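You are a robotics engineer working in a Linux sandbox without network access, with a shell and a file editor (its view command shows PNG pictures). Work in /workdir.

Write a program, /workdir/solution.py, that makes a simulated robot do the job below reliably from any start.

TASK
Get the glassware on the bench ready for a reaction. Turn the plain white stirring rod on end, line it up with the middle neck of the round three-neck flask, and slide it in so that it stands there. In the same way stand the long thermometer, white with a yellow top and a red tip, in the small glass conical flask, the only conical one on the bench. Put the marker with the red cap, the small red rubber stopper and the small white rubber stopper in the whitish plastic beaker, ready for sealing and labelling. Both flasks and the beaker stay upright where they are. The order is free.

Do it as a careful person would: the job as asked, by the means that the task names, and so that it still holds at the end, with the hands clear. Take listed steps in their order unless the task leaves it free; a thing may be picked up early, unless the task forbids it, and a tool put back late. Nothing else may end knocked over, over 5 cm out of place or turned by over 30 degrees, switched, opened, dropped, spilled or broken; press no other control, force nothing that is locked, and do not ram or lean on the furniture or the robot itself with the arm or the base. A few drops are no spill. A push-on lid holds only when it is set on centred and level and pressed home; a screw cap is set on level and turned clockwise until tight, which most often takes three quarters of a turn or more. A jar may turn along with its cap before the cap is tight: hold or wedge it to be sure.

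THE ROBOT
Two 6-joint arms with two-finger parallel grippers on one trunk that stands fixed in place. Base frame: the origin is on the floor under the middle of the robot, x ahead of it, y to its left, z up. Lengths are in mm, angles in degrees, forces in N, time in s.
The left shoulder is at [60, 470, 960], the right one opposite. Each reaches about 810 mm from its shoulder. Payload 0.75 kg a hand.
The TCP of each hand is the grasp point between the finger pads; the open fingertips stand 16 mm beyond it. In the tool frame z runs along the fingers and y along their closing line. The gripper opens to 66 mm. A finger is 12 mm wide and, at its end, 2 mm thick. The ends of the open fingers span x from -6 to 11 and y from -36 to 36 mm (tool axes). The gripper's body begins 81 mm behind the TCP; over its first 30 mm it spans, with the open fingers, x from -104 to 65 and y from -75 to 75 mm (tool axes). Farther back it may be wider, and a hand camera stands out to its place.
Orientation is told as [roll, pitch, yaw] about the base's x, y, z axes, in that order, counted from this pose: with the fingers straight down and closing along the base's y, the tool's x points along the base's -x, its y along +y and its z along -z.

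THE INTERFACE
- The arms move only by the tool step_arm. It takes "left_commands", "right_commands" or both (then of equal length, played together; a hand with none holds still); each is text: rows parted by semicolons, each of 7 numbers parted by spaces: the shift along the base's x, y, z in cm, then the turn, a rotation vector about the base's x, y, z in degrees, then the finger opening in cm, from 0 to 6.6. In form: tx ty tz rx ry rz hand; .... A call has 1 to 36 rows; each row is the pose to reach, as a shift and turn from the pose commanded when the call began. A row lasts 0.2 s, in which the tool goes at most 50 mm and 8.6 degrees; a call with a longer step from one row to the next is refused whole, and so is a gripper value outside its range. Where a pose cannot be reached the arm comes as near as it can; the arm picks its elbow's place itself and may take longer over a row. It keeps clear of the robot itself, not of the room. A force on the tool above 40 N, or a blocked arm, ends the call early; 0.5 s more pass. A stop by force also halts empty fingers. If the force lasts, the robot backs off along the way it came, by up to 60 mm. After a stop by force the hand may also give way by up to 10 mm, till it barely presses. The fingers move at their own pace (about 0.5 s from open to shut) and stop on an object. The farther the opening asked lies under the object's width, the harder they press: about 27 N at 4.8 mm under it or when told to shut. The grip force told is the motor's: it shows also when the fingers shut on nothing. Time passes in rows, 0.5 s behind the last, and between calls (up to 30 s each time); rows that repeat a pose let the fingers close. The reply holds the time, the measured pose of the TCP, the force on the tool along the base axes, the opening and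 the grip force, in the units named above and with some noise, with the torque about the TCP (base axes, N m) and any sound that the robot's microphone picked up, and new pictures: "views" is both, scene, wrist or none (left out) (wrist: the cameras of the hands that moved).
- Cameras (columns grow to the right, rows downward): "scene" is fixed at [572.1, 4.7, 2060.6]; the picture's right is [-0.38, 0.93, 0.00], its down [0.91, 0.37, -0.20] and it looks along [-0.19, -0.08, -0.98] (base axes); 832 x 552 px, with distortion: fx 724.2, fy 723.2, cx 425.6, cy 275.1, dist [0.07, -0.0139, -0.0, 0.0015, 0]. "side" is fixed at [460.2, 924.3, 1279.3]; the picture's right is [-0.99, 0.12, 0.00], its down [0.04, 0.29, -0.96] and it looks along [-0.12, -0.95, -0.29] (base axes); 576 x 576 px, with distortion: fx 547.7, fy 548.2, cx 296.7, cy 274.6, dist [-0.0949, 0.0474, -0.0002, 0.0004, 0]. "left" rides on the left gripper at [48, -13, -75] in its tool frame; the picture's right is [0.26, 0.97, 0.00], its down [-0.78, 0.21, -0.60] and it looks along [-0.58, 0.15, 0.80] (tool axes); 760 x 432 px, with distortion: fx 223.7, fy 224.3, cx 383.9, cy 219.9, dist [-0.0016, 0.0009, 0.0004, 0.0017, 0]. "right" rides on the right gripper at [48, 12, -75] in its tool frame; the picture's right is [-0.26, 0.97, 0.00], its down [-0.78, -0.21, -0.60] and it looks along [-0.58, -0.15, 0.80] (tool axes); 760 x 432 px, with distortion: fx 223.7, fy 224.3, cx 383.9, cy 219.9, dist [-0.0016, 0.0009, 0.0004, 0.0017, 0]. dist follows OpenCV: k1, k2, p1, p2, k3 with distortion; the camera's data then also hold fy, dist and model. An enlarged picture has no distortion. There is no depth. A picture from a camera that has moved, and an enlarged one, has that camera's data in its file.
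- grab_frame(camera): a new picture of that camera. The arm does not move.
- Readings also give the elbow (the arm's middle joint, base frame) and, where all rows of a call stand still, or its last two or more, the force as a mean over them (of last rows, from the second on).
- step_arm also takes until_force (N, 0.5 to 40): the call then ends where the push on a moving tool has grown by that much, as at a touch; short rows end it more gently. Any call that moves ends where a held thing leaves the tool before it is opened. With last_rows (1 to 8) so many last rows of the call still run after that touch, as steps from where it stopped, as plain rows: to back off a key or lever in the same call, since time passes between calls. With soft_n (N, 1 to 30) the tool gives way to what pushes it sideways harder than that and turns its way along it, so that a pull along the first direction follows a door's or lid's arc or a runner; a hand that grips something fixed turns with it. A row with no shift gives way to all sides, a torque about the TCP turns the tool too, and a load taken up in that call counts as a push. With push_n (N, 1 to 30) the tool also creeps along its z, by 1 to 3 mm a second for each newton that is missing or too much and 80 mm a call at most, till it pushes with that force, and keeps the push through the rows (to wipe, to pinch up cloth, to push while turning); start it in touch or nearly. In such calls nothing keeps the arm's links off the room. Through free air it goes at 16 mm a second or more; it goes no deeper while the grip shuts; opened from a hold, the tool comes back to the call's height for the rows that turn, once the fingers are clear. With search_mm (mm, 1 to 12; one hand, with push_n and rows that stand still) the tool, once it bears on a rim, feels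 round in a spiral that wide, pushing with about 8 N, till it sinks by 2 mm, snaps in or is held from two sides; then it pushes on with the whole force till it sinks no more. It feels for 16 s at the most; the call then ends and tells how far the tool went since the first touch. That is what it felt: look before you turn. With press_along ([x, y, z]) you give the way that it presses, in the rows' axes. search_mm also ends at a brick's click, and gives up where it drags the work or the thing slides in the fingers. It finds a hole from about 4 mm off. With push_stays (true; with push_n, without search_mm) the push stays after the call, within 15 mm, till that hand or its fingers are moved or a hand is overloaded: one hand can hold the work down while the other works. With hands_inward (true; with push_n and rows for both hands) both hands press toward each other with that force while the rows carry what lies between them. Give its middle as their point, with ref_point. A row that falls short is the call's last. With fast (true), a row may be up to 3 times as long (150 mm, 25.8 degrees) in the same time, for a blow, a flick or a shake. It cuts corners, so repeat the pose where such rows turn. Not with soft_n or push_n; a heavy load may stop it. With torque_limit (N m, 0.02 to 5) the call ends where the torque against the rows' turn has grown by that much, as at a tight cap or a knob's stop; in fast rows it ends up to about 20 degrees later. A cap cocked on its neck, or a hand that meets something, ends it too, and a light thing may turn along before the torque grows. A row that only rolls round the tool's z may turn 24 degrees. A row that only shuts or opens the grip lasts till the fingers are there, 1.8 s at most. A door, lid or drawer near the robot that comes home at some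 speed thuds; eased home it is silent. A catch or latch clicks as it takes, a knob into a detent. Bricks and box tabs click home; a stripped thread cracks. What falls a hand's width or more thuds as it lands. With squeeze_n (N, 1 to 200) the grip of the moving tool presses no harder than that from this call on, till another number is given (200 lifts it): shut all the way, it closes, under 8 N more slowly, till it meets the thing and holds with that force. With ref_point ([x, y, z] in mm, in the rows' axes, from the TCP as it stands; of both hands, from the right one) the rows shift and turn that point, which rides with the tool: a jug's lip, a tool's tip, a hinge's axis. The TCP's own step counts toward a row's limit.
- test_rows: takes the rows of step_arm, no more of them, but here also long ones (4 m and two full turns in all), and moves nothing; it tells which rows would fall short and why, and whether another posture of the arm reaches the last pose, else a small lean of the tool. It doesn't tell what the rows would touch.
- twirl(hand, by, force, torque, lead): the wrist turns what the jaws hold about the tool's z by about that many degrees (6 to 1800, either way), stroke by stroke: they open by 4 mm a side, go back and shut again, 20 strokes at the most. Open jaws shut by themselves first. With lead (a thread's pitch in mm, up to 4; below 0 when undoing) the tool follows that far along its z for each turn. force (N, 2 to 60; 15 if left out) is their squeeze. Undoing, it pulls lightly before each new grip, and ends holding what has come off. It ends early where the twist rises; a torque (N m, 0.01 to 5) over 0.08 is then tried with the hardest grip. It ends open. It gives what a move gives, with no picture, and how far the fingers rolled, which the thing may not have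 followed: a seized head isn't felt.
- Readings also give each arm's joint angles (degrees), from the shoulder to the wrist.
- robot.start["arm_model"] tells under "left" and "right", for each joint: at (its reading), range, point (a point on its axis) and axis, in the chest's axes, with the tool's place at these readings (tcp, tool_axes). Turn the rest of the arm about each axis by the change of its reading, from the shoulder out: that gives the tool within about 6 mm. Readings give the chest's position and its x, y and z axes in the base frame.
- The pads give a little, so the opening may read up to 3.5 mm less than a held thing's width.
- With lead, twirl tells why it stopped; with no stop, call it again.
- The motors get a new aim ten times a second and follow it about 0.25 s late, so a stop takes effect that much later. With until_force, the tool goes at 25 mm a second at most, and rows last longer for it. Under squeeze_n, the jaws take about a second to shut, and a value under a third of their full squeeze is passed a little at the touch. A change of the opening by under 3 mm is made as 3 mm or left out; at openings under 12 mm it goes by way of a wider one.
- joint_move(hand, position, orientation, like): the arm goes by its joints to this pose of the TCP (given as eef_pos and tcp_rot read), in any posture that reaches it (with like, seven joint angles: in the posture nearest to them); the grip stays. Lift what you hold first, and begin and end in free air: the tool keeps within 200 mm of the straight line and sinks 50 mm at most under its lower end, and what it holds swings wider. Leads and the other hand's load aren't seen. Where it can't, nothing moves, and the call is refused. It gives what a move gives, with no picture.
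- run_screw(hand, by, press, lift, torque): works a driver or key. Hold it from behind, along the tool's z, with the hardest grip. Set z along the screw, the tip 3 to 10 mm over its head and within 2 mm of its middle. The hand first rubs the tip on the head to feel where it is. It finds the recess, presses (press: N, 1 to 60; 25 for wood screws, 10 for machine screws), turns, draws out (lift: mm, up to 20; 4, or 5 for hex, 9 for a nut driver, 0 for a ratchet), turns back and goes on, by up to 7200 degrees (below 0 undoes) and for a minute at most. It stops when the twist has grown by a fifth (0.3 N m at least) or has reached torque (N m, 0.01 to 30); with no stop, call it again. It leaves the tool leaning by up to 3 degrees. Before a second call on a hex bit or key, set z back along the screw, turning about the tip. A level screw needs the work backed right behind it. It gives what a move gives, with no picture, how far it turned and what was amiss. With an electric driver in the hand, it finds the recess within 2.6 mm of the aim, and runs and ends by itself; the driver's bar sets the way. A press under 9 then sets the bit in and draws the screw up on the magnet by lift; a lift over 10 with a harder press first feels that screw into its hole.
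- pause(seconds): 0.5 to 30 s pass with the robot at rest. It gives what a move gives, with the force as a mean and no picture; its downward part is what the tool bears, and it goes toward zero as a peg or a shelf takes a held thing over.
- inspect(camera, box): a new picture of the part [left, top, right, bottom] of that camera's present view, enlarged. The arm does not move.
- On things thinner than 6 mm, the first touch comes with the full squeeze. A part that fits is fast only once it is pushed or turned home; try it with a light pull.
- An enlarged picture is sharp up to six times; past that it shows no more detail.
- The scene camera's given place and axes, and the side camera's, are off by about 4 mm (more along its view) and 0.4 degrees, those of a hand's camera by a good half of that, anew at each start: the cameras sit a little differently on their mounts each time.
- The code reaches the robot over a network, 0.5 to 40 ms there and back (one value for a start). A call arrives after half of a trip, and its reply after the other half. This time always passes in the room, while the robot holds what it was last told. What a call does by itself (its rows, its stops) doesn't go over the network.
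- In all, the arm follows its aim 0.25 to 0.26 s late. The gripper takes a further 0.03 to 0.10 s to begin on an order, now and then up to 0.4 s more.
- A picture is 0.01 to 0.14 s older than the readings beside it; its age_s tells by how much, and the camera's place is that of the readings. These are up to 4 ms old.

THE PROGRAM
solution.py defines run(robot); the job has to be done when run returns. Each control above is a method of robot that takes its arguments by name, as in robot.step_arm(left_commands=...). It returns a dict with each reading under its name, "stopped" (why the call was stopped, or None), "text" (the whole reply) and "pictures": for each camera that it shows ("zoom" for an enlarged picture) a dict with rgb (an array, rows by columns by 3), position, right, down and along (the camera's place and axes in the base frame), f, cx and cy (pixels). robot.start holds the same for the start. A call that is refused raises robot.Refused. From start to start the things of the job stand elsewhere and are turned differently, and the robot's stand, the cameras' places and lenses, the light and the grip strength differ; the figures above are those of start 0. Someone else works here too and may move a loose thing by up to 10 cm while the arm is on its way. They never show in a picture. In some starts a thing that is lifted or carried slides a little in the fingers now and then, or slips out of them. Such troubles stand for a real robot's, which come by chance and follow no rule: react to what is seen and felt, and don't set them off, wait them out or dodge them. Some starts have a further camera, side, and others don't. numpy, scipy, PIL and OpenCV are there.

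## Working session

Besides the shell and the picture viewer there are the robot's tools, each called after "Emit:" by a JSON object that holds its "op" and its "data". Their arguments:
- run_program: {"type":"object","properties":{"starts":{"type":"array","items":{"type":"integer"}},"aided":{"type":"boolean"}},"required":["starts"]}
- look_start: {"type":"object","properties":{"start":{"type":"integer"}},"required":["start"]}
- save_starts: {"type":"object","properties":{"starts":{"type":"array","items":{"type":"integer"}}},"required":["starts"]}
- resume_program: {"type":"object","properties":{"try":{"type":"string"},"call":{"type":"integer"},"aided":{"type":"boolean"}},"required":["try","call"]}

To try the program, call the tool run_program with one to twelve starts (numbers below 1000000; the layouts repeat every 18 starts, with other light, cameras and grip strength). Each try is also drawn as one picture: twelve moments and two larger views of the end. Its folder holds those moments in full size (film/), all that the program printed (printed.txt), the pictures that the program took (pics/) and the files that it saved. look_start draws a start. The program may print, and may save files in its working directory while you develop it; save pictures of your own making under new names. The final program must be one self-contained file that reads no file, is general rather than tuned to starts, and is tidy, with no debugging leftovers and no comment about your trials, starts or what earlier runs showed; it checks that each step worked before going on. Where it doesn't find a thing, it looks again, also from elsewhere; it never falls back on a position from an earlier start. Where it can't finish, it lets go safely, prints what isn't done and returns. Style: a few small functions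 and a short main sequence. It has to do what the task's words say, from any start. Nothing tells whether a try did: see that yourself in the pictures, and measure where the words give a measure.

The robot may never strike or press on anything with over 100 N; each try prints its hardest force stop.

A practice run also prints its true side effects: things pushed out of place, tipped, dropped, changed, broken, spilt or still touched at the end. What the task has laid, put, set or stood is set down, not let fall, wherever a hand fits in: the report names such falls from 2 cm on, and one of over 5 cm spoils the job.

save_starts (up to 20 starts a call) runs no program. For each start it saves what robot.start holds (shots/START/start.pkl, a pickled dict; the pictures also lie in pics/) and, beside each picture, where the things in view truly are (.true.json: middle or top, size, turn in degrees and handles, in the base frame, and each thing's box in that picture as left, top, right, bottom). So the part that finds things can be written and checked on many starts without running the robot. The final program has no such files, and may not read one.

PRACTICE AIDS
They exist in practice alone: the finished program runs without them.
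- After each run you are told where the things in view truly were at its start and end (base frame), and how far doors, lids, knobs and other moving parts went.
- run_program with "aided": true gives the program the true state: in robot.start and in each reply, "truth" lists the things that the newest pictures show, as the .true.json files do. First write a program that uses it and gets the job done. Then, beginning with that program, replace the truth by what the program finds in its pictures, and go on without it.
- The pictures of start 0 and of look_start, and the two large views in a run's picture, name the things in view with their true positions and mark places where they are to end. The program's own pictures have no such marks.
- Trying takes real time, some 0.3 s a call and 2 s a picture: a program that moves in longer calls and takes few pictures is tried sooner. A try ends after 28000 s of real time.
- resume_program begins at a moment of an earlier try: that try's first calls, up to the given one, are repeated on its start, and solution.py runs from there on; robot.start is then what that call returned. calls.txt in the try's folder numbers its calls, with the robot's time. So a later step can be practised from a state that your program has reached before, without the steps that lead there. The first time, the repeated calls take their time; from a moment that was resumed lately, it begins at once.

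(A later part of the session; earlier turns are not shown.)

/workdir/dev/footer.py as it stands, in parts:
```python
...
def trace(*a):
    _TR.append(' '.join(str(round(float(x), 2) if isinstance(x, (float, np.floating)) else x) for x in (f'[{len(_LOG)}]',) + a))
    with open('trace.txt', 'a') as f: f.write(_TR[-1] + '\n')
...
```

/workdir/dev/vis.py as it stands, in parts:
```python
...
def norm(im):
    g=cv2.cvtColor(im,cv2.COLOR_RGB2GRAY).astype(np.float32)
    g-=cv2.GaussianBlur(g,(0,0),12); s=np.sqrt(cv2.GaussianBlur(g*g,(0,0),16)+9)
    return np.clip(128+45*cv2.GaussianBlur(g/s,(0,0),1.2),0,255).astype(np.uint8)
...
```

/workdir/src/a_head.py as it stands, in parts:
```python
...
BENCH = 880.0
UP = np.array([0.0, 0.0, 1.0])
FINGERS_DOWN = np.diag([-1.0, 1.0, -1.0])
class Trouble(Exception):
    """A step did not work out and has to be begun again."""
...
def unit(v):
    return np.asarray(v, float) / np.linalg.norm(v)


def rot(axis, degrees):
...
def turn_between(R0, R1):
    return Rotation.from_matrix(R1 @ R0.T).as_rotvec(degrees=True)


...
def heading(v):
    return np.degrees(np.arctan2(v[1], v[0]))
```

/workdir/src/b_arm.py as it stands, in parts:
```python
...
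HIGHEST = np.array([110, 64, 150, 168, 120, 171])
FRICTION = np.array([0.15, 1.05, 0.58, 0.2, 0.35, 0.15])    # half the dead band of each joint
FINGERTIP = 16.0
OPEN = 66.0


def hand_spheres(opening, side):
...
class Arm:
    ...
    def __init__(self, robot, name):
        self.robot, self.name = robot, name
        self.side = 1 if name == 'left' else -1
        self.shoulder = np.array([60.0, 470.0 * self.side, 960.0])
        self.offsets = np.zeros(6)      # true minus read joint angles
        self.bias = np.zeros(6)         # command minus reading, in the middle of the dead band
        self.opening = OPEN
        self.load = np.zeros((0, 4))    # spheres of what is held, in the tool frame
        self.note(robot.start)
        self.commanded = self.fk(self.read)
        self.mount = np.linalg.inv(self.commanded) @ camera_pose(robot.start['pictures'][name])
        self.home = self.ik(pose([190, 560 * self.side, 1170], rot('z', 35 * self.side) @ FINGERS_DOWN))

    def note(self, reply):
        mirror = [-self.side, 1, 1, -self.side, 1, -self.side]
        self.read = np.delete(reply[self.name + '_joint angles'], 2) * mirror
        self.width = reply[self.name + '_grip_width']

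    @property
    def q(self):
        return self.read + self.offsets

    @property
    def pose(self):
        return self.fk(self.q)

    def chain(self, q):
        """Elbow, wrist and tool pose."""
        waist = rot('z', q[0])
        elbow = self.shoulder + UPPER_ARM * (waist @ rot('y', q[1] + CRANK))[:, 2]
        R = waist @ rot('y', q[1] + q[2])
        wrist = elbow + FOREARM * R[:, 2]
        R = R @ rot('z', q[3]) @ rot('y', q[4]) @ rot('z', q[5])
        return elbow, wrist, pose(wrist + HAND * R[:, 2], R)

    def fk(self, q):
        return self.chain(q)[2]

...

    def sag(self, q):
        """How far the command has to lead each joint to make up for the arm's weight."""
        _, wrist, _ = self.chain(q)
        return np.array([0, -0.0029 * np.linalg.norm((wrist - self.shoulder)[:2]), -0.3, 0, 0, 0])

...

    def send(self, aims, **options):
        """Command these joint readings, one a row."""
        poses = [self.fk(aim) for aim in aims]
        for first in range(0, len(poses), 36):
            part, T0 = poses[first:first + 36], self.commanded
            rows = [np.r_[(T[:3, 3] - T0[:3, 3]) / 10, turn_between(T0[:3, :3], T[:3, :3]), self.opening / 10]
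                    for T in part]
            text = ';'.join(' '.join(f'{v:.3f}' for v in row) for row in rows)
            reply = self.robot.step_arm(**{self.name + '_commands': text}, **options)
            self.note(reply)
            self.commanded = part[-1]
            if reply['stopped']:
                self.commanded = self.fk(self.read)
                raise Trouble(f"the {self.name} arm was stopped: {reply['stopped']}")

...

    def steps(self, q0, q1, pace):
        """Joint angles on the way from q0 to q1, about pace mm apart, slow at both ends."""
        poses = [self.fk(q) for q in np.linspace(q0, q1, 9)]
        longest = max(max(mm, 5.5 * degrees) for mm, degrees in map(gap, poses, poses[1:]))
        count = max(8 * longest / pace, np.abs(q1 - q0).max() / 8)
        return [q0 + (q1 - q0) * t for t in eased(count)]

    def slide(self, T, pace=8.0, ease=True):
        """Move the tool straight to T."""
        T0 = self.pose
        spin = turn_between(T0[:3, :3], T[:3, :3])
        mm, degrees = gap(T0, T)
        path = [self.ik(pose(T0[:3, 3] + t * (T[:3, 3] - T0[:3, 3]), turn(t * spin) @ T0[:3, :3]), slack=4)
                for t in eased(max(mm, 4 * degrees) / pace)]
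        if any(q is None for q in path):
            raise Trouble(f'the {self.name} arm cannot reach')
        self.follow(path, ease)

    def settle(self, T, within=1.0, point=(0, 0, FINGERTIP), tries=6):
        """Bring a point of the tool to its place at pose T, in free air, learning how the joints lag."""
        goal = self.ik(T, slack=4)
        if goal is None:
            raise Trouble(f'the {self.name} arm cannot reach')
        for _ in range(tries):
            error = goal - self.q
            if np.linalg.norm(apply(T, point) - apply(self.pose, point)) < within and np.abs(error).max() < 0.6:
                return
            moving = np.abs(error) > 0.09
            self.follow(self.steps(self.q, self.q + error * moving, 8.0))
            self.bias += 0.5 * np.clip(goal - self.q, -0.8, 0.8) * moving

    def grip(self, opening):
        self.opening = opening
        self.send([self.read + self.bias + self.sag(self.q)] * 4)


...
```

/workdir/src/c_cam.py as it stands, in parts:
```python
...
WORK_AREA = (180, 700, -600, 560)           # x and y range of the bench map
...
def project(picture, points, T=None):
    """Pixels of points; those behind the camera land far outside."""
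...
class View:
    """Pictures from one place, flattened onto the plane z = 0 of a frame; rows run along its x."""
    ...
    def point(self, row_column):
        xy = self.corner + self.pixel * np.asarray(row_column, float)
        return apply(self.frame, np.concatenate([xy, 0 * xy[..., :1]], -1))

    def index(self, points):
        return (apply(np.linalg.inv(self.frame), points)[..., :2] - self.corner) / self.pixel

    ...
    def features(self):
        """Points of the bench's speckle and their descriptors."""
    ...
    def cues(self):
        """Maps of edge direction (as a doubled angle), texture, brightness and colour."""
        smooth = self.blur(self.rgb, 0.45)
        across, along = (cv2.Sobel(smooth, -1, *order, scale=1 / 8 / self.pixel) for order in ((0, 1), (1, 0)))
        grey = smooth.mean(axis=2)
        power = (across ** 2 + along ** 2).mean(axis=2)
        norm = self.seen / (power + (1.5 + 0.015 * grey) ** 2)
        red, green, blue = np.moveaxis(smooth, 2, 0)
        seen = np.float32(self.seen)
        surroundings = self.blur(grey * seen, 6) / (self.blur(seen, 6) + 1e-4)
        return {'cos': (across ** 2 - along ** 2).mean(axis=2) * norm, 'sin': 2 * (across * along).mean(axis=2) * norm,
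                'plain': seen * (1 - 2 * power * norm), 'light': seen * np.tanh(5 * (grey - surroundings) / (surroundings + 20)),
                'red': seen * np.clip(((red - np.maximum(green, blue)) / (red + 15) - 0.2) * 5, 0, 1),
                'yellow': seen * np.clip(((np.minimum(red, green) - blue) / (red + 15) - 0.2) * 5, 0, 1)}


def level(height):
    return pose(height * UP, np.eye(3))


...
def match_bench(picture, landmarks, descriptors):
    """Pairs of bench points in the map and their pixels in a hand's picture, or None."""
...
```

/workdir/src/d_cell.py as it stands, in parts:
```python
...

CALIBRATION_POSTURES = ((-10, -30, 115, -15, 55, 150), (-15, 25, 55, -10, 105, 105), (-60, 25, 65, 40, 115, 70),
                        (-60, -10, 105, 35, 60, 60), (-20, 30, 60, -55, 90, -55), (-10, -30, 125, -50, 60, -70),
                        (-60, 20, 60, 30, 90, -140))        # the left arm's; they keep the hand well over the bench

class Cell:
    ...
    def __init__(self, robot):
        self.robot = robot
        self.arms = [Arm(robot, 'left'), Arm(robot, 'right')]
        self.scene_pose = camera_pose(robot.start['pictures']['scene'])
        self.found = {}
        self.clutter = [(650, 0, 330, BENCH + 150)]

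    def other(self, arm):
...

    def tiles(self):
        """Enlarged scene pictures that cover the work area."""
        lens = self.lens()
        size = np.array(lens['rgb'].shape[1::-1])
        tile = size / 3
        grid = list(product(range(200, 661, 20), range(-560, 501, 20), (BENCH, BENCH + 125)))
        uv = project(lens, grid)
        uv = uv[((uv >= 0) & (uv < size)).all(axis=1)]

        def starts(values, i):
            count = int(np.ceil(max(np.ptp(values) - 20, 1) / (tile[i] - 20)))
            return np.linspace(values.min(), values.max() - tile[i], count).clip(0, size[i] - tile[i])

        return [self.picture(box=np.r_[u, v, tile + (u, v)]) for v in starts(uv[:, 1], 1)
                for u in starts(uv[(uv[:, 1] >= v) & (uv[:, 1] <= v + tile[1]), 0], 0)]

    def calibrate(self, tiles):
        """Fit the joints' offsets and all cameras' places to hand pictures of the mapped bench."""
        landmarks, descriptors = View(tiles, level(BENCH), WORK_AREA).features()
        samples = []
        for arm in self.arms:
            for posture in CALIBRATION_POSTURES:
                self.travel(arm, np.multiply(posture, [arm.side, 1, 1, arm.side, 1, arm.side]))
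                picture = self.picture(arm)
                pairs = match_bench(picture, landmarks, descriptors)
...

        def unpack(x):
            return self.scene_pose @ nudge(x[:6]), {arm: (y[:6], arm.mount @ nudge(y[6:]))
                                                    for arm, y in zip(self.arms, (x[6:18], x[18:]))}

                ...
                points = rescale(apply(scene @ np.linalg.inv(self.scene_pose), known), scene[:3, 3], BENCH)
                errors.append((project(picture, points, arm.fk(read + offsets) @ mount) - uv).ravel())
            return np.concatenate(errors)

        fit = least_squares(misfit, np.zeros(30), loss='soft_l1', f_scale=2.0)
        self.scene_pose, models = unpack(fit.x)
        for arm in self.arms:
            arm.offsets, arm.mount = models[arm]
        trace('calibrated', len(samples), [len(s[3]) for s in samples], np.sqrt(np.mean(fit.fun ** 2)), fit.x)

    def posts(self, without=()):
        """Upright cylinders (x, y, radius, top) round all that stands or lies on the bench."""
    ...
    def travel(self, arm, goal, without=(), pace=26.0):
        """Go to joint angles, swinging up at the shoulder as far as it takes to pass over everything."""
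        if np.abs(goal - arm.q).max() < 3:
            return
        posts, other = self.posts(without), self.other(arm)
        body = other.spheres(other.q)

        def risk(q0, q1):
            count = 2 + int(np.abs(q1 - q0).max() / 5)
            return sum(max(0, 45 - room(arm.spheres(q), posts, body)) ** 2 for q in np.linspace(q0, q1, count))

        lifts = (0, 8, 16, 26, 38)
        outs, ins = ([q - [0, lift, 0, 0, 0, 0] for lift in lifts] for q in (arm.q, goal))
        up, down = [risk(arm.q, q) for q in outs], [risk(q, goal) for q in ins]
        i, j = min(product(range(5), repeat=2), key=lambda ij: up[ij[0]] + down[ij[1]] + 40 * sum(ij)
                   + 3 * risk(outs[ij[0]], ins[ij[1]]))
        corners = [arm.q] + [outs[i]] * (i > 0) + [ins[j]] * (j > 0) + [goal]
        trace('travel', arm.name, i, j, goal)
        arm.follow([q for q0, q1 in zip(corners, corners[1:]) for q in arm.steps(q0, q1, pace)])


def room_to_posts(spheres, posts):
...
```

```bash
cd /workdir && cp -r src v/src_old && python3 - <<'E'
import re
def sub(f,a,b):
    s=open(f).read(); assert s.count(a)==1,(f,a,s.count(a)); open(f,'w').write(s.replace(a,b))
f='src/b_arm.py'
sub(f,"FRICTION = np.array([0.15, 1.05, 0.58, 0.2, 0.35, 0.15])    # half the dead band of each joint\n",
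"""FRICTION = np.array([0.08, 0.21, 0.45, 0.15, 0.26, 0.17])   # half the dead band of each unloaded joint
SAG = np.array([[0, 0, 0, 0], [0.95, 0.86, 0.08, 0], [0, 0.43, 0, 0],   # of each joint, by the weights of the upper
                [0, 0, 0.27, -0.04], [0, 0, 0.16, -0.06], [0, 0, 0, 0.15]])  # arm, the forearm and the hand
""")
sub(f,"""        self.bias = np.zeros(6)         # command minus reading, in the middle of the dead band
""","""        self.bias = np.zeros(6)         # sag beyond the model's, learnt on the way
        self.drag = np.zeros(6)         # friction beyond the model's
""")
sub(f,"""        self.load = np.zeros((0, 4))    # spheres of what is held, in the tool frame
""","""        self.load = NO_LOAD             # spheres of what is held, in the tool frame
        self.source = None              # the tool pose at which that was taken
""")
sub(f,"OPEN = 66.0\n","OPEN = 66.0\nNO_LOAD = np.zeros((0, 4))\n")
sub(f,"""        mirror = [-self.side, 1, 1, -self.side, 1, -self.side]
        self.read = np.delete(reply[self.name + '_joint angles'], 2) * mirror
""","""        self.joints = reply[self.name + '_joint angles']
        self.read = np.delete(self.joints, 2) * [-self.side, 1, 1, -self.side, 1, -self.side]
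""")
sub(f,"""    def chain(self, q):
""","""    @property
    def holding(self):
        return self.opening == 0 and self.width > 3

    def chain(self, q):
""")
s=open(f).read()
a=s.index("    def sag(self, q):"); b=s.index("    def send(")
s=s[:a]+'''    def aim(self, q, way=0.0):
        """The joint command that brings the arm to q, ahead by its sag and by its friction on the way there."""
        elbow, wrist, T = self.chain(q)
        hinge, forearm = rot('z', q[0])[:, 1], unit(wrist - elbow)
        axes = np.array([UP, hinge, hinge, forearm, unit(np.cross(forearm, T[:3, 2])), T[:3, 2]])
        levers = np.array([unit(elbow - self.shoulder), forearm, T[:3, 2], T[:3, 0]])
        sag = (axes @ np.cross(UP, levers).T * SAG).sum(axis=1)
        friction = FRICTION + [0, 0.69 * abs(sag[1]), 0, 0, 0, 0] + self.drag
        return q - self.offsets + self.bias - sag + way * friction

    def anchor(self):
        """Command the present pose outright, so that the pose which the rows start from is known."""
        T = self.commanded = self.fk(self.aim(self.q))
        angles = Rotation.from_matrix(T[:3, :3] @ FINGERS_DOWN).as_euler('xyz', degrees=True)
        self.note(self.robot.joint_move(hand=self.name, position=T[:3, 3].tolist(), orientation=angles.tolist(),
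                                        like=list(self.joints)))

'''+s[b:]
a=s.index("    def send("); b=s.index("    def steps(")
s=s[:a]+'''    def send(self, aims):
        """Command these joint readings, one a row."""
        poses = [self.fk(aim) for aim in aims]
        for first in range(0, len(poses), 36):
            part, T0 = poses[first:first + 36], self.commanded
            rows = [np.r_[(T[:3, 3] - T0[:3, 3]) / 10, turn_between(T0[:3, :3], T[:3, :3]), self.opening / 10]
                    for T in part]
            text = ';'.join(' '.join(f'{v:.3f}' for v in row) for row in rows)
            reply = self.robot.step_arm(**{self.name + '_commands': text})
            self.note(reply)
            self.commanded = part[-1]
            if reply['stopped']:
                self.anchor()
                raise Trouble(f"the {self.name} arm was stopped: {reply['stopped']}")

    def follow(self, path):
        """Go through these joint angles, and come to rest in the middle of each joint's dead band."""
        ways = np.clip(np.diff([self.q, *path], axis=0) / 0.06, -1, 1)
        aims = [self.aim(self.q, 0.8 * ways[0])] + [self.aim(q, way) for q, way in zip(path, ways)]
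        self.send(aims + [aims[-1]] * 3 + [self.aim(path[-1])])

'''+s[b:]
s=s.replace("def slide(self, T, pace=8.0, ease=True):","def slide(self, T, pace=8.0):").replace("self.follow(path, ease)","self.follow(path)")
s=s.replace("""            self.bias += 0.5 * np.clip(goal - self.q, -0.8, 0.8) * moving
""","""            left = np.clip(goal - self.q, -0.8, 0.8) * moving
            self.bias += 0.45 * left
            self.drag = np.clip(self.drag + 0.3 * left * np.sign(error), -FRICTION, 0.5)
            trace('settle', error, left)
""").replace("self.send([self.read + self.bias + self.sag(self.q)] * 4)","self.send([self.aim(self.q)] * 4)")
open(f,'w').write(s)

f='src/c_cam.py'
sub(f,"'yellow': seen * np.clip(((np.minimum(red, green) - blue) / (red + 15) - 0.2) * 5, 0, 1)}","'yellow': seen * np.clip(((np.minimum(red, green) - blue) / (red + 15) - 0.2) * 5, 0, 1),\n                'unseen': 1 - seen}")

f='src/d_cell.py'
sub(f,"""        self.found = {}
        self.clutter = [(650, 0, 330, BENCH + 150)]
""","""        self.found = {}         # the places of the things that stand or lie on the bench
        self.placed = set()     # the things that are in their vessels
        self.clutter = []       # further posts to keep clear of
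""")
sub(f,'''    def tiles(self):
        """Enlarged scene pictures that cover the work area."""
        lens = self.lens()
''','''    def tiles(self, arm=None):
        """Enlarged pictures that cover what a camera sees of the work area."""
        lens = self.lens(arm)
''')
sub(f,"self.picture(box=np.r_[u, v, tile + (u, v)])","self.picture(arm, np.r_[u, v, tile + (u, v)])")
s=open(f).read()
a=s.index("    def calibrate("); b=s.index("        def unpack(x)")
s=s[:a]+'''    def lookouts(self):
        """Take each arm in turn to the postures from which its camera looks over the bench."""
        for arm in self.arms:
            for posture in LOOKOUTS:
                q = np.multiply(posture, [arm.side, 1, 1, arm.side, 1, arm.side])
                if room_to_posts(arm.spheres(q), self.posts()) > 25:
                    self.travel(arm, q)
                    yield arm
            self.travel(arm, arm.home)

    def calibrate(self):
        """Fit the joints' offsets and all cameras' places to hand pictures of the mapped bench; returns these."""
        landmarks, descriptors = View(self.tiles(), level(BENCH), WORK_AREA, 0.9).features()
        shots = [(arm, arm.read, self.picture(arm)) for arm in self.lookouts()]
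        samples = [(*shot, *pairs) for shot in shots if (pairs := match_bench(shot[2], landmarks, descriptors))]
        if min(sum(sample[0] is arm for sample in samples) for arm in self.arms) < 3:
            raise Trouble('the hand cameras do not recognise the bench')

'''+s[b:]
s=s.replace("np.sqrt(np.mean(fit.fun ** 2)), fit.x)\n","np.sqrt(np.mean(fit.fun ** 2)), fit.x)\n        return [dict(picture, pose=arm.fk(read + arm.offsets) @ arm.mount) for arm, read, picture in shots]\n")
s=s.replace("CALIBRATION_POSTURES = (","LOOKOUTS = (").replace("                        (-60, -10, 105","            (-60, -10, 105").replace("                        (-60, 20, 60, 30","            (-60, 20, 60, 30")
s=s.replace("""        trace('travel', arm.name, i, j, goal)
""","""        trace('travel', arm.name, i, j, goal)
        arm.bias, arm.drag = arm.bias / 2, arm.drag / 2
""")
open(f,'w').write(s)
E
cat > src/e_things.py <<'E'
# ---------------------------------------------------------------- the things
# Each thing's looks are marks: patches in which a cue of the picture is strong (or, with a weight below 0, weak).
# A round thing's marks are (cue, weight, inner radius, outer radius, height over the bench).
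# A stick's marks are (cue, weight, from, to, off its axis, from, to, along it from the tip).

@dataclass(frozen=True)
class Vessel:
    """Its place is the middle of its mouth."""
    name: str
    marks: tuple
    sure: float         # least score of a true match
    shape: tuple        # (radius, height) of cylinders that enclose it, the last up to the mouth

    @property
    def height(self):
        return self.shape[-1][1]

    def posts(self, mouth):
        return [(*mouth[:2], radius, BENCH + height) for radius, height in self.shape]


@dataclass(frozen=True)
class Stopper:
    """Its place is the middle of its top."""
    name: str
    marks: tuple
    sure: float
    vessel: Vessel
    berth: tuple        # where it is to come down, from the middle of the vessel's foot
    radius: float = 10.5
    height: float = 15.0

    def spheres(self, top):
        return np.array([[*top, self.radius]])

    def posts(self, top):
        return [(*top[:2], self.radius, BENCH + self.height)]


@dataclass(frozen=True)
class Stick:
    """Its place is the two ends of its axis, tip first."""
    name: str
    marks: tuple
    sure: float
    vessel: Vessel
    berth: tuple        # where its tip is let go, from the middle of the vessel's foot
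    length: float
    radius: float
    holds: tuple        # distances from the tip at which it may be pinched, the best first
    tilt: float         # best slant of the fingers towards the tip
    reversible: bool    # either end may go in first

    def spheres(self, ends):
        points = np.linspace(*ends, int(self.length / 14))
        return np.c_[points, np.full(len(points), self.radius)]

    def posts(self, ends):
        return [(x, y, r + 2, z + r) for x, y, z, r in self.spheres(ends)]


def dark_rim(radius, height):
    return (('edge', 0.6, radius - 1.2, radius + 1.2, height), ('light', -0.3, radius - 0.4, radius + 0.4, height),
            ('light', 0.3, radius + 1.5, radius + 2.8, height), ('yellow', -1, radius, radius + 5, height))


BEAKER = Vessel('plastic beaker', (('edge', 0.7, 33.3, 34.7, 94), ('plain', 0.35, 0, 30, 94),
                                   ('light', 0.3, 32, 33.6, 94), ('light', -0.1, 35, 38, 94)), 0.7, ((34, 94),))
ROUND_FLASK = Vessel('three-neck flask',
                     (('edge', 0.9, 11.2, 13.8, 127), ('light', 0.25, 13.1, 13.9, 127), ('plain', 0.6, 25, 47, 51),
                      ('edge', 0.5, 50, 53.5, 51), ('plain', -0.3, 58, 70, 51)), 0.72, ((51, 85), (46, 127)))
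CONICAL_FLASK = Vessel('conical flask', dark_rim(13.5, 123) + (('edge', 0.4, 34.3, 35.8, 2),), 0.6,
                       ((36, 30), (29, 60), (22, 90), (17, 123)))
BYSTANDERS = (Vessel('cork ring', (('yellow', 1, 30, 42, 20), ('yellow', -1, 50, 56, 20)), 0.4, ((45, 22),)),
              Vessel('tall glass beaker', dark_rim(34.5, 95), 0.5, ((39, 95),)),
              Vessel('small glass beaker', dark_rim(27.5, 76), 0.5, ((32, 76),)))
RED_STOPPER = Stopper('red stopper', (('edge', 0.3, 9.3, 11, 15), ('red', 0.8, 0, 8, 15), ('red', -2.5, 13, 19, 15)),
                      0.65, BEAKER, (12, -5, 0))
WHITE_STOPPER = Stopper('white stopper',
                        (('edge', 0.7, 9.6, 10.9, 15), ('plain', 0.15, 0, 8, 15), ('red', -1, 0, 8, 15),
                         ('light', 0.2, 6, 9.5, 15), ('light', -0.2, 11.2, 14, 15)), 0.75, BEAKER, (-12, -5, 0))
MARKER = Stick('marker', (('edge', 0.3, 6.2, 7.4, 0, 46), ('edge', 0.3, 5.4, 6.6, 46, 118), ('red', 0.5, 0, 6, 0, 46),
                          ('red', -0.2, 0, 6, -12, 0), ('red', -0.2, 0, 6, 46, 58)),
               0.7, BEAKER, (0, 13, 12), 118.0, 7.0, (100, 105), 30, True)
ROD = Stick('stirring rod',
            (('edge', 0.9, 3.1, 4.3, 0, 205), ('edge', -0.4, 6.5, 9, 0, 205), ('light', 0.2, 0, 3.2, 0, 205),
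             ('edge', -0.05, 0, 3, -0.8, 0.8), ('edge', -0.05, 0, 3, 204.2, 205.8),
             ('edge', -0.2, 2, 5, -25, -1), ('edge', -0.2, 2, 5, 206, 230)),
            0.8, ROUND_FLASK, (0, 0, 6), 205.0, 4.0, (172, 160, 184), 15, True)
THERMOMETER = Stick('thermometer', (('edge', 0.4, 0, 3.4, 48, 275), ('light', 0.15, 0, 2.4, 48, 275),
                                    ('red', 0.3, 0, 2.4, 2, 15), ('yellow', 0.3, 0, 5, 277, 283)),
                    0.68, CONICAL_FLASK, (0, 0, 6), 300.0, 5.5, (190, 170, 215), 5, False)
VESSELS = (ROUND_FLASK, BEAKER, CONICAL_FLASK)
JOB = (RED_STOPPER, WHITE_STOPPER, MARKER, ROD, THERMOMETER)
E
cat > src/f_find.py <<'E'
# ---------------------------------------------------------------- finding things in flattened views

def patch(distance, inner, outer, pixel):
    """A soft mask for distances from inner to outer."""
    return np.float32(np.clip(np.minimum(distance - inner + 9 * (inner == 0), outer - distance) / pixel + 0.5, 0, 1))


def correlate(image, kernel):
    return cv2.filter2D(image, -1, np.float32(kernel), borderType=cv2.BORDER_CONSTANT)


def warp(image, matrix, shape):
    return cv2.warpAffine(image, matrix, shape[::-1], flags=cv2.INTER_LINEAR | cv2.WARP_INVERSE_MAP)


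def find_round(view, thing, taken=(), near=None, within=0.0):
    """Score and place of the best match for a round thing in a level view, off the posts that are taken."""
    cues, score = view.cues, 0
    nadir = view.index(view.eye)
    for cue, weight, inner, outer, height in thing.marks:
        scale = (view.eye[2] - view.frame[2, 3]) / (view.eye[2] - BENCH - height)
        reach = int(outer * scale / view.pixel) + 2
        x, y = np.mgrid[-reach:reach + 1, -reach:reach + 1] * view.pixel / scale
        ring, angle = patch(np.hypot(x, y), inner, outer, view.pixel), 2 * np.arctan2(y, x)
        ring *= weight / ring.sum()
        if cue == 'edge':
            response = correlate(cues['cos'], ring * np.cos(angle)) + correlate(cues['sin'], ring * np.sin(angle))
        else:
            response = correlate(cues[cue], ring)
        score = score + warp(response, np.c_[scale * np.eye(2), (1 - scale) * nadir[::-1]], response.shape)
    xs, ys = (np.float32(start + view.pixel * i) for start, i in zip(view.corner, np.indices(score.shape, sparse=True)))
    for x, y, radius, _ in taken:
        score[np.hypot(xs - np.float32(x), ys - np.float32(y)) < radius] = 0
    if near is not None:
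        score[np.hypot(xs - near[0], ys - near[1]) > within] = 0
    row, column = np.unravel_index(score.argmax(), score.shape)
    return score[row, column], np.r_[view.point([row, column])[:2], BENCH + thing.height]


def stick_template(stick, pixel):
    """The stick's marks drawn for each cue; the stick runs down the rows, 30 mm from either end."""
    half = round(9 / pixel)
    along, off = np.mgrid[-30:stick.length + 30:pixel, -half:half + 1]
    template = {}
    for cue, weight, inner, outer, start, end in stick.marks + (('unseen', 0.5, 0, 3, 0, stick.length),):
        mask = patch(np.abs(off) * pixel, inner, outer, pixel) * patch(along + 99, start + 99, end + 99, pixel)
        template[cue] = template.get(cue, 0) + mask * np.float32(weight / mask.sum())
    return template


def fit_stick(view, stick, ends, along, aside, turns, pivot=None):
    """Score and ends of the best match for a stick, up to along and aside mm from ends, turned about a pivot."""
    template = stick_template(stick, view.pixel)
    size = np.array(template['edge'].shape)
    play = np.round(np.array([along, aside]) / view.pixel).astype(int)
    ends = view.index(ends)
    middle, pivot = ends.mean(axis=0), ends.mean(axis=0) if pivot is None else view.index(pivot)
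    best = (-np.inf, None)
    for change in turns:
        angle = heading(ends[1] - ends[0]) + change
        axes = rot('z', angle)[:2, :2]
        half_length = axes[:, 0] * stick.length / 2 / view.pixel
        centre = pivot + rot('z', change)[:2, :2] @ (middle - pivot)
        corner = centre - half_length - axes @ (play + [30 / view.pixel, size[1] // 2])
        strip = {cue: warp(view.cues[cue], np.c_[axes, corner][::-1, [1, 0, 2]], size + 2 * play)
                 for cue in template.keys() - {'edge'} | {'cos', 'sin'}}
        cos, sin = rot('z', 2 * angle)[:2, 0].tolist()
        strip['edge'] = -cos * strip['cos'] - sin * strip['sin']
        for way in (1, -1)[:1 + stick.reversible]:
            score = sum(cv2.matchTemplate(strip[cue], template[cue][::way], cv2.TM_CCORR) for cue in template)
            if score.max() > best[0]:
                found = centre + axes @ (np.unravel_index(score.argmax(), score.shape) - play)
                best = score.max(), view.point([found - half_length, found + half_length])
    return best


def find_stick(view, stick, taken):
    """Score and ends of the best match for a stick that lies along one of the view's straight edges."""
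    lines = cv2.createLineSegmentDetector().detect(np.uint8(view.rgb[..., 1].clip(0, 255)))[0]
    edges = [view.point(line.reshape(2, 2)[:, ::-1]) for line in ([] if lines is None else lines)
             if np.linalg.norm(line[0, 2:] - line[0, :2]) * view.pixel > 30]
    fits = [fit_stick(view, stick, ends, stick.length / 2, stick.radius + 2, [0])
            for edge in edges for ends in (edge, edge[::-1])[:2 - stick.reversible]]
    fits = [fit for fit in fits if room_to_posts(stick.spheres(fit[1])[2:-2], taken) > -15]
    fits = sorted(fits, key=lambda fit: -fit[0])[:4]
    return max((fit_stick(view, stick, ends, 12, 3, np.arange(-1.5, 1.6, 0.25)) for _, ends in fits),
               key=lambda fit: fit[0], default=(0, None))


def find_bottles(pictures):
    """A post round the green spray bottle, if there is one: the upright line that looks greenest from all sides."""
    spots = np.moveaxis(np.mgrid[300:720:6, -660:660:6, BENCH + 10:BENCH + 170:20], 0, -1)
    score = 0
    for picture in pictures:
        red, green, blue = np.moveaxis(np.float32(picture['rgb']), 2, 0)
        votes = np.float32(np.where(green > 1.3 * np.maximum(red, blue) + 5, 1, -0.3 * (green > 60)))
        uv = np.float32(project(picture, spots.reshape(len(spots), -1, 3)))
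        score = score + cv2.remap(votes, uv, None, cv2.INTER_NEAREST).reshape(spots.shape[:3]).mean(axis=2)
    score = cv2.GaussianBlur(score, (0, 0), 2)
    row, column = np.unravel_index(score.argmax(), score.shape)
    trace('bottle', score[row, column], spots[row, column, 0])
    return [(*spots[row, column, 0, :2], 45, BENCH + 230)] if score[row, column] > 0.7 else []
E
```

```text
(no output)
```

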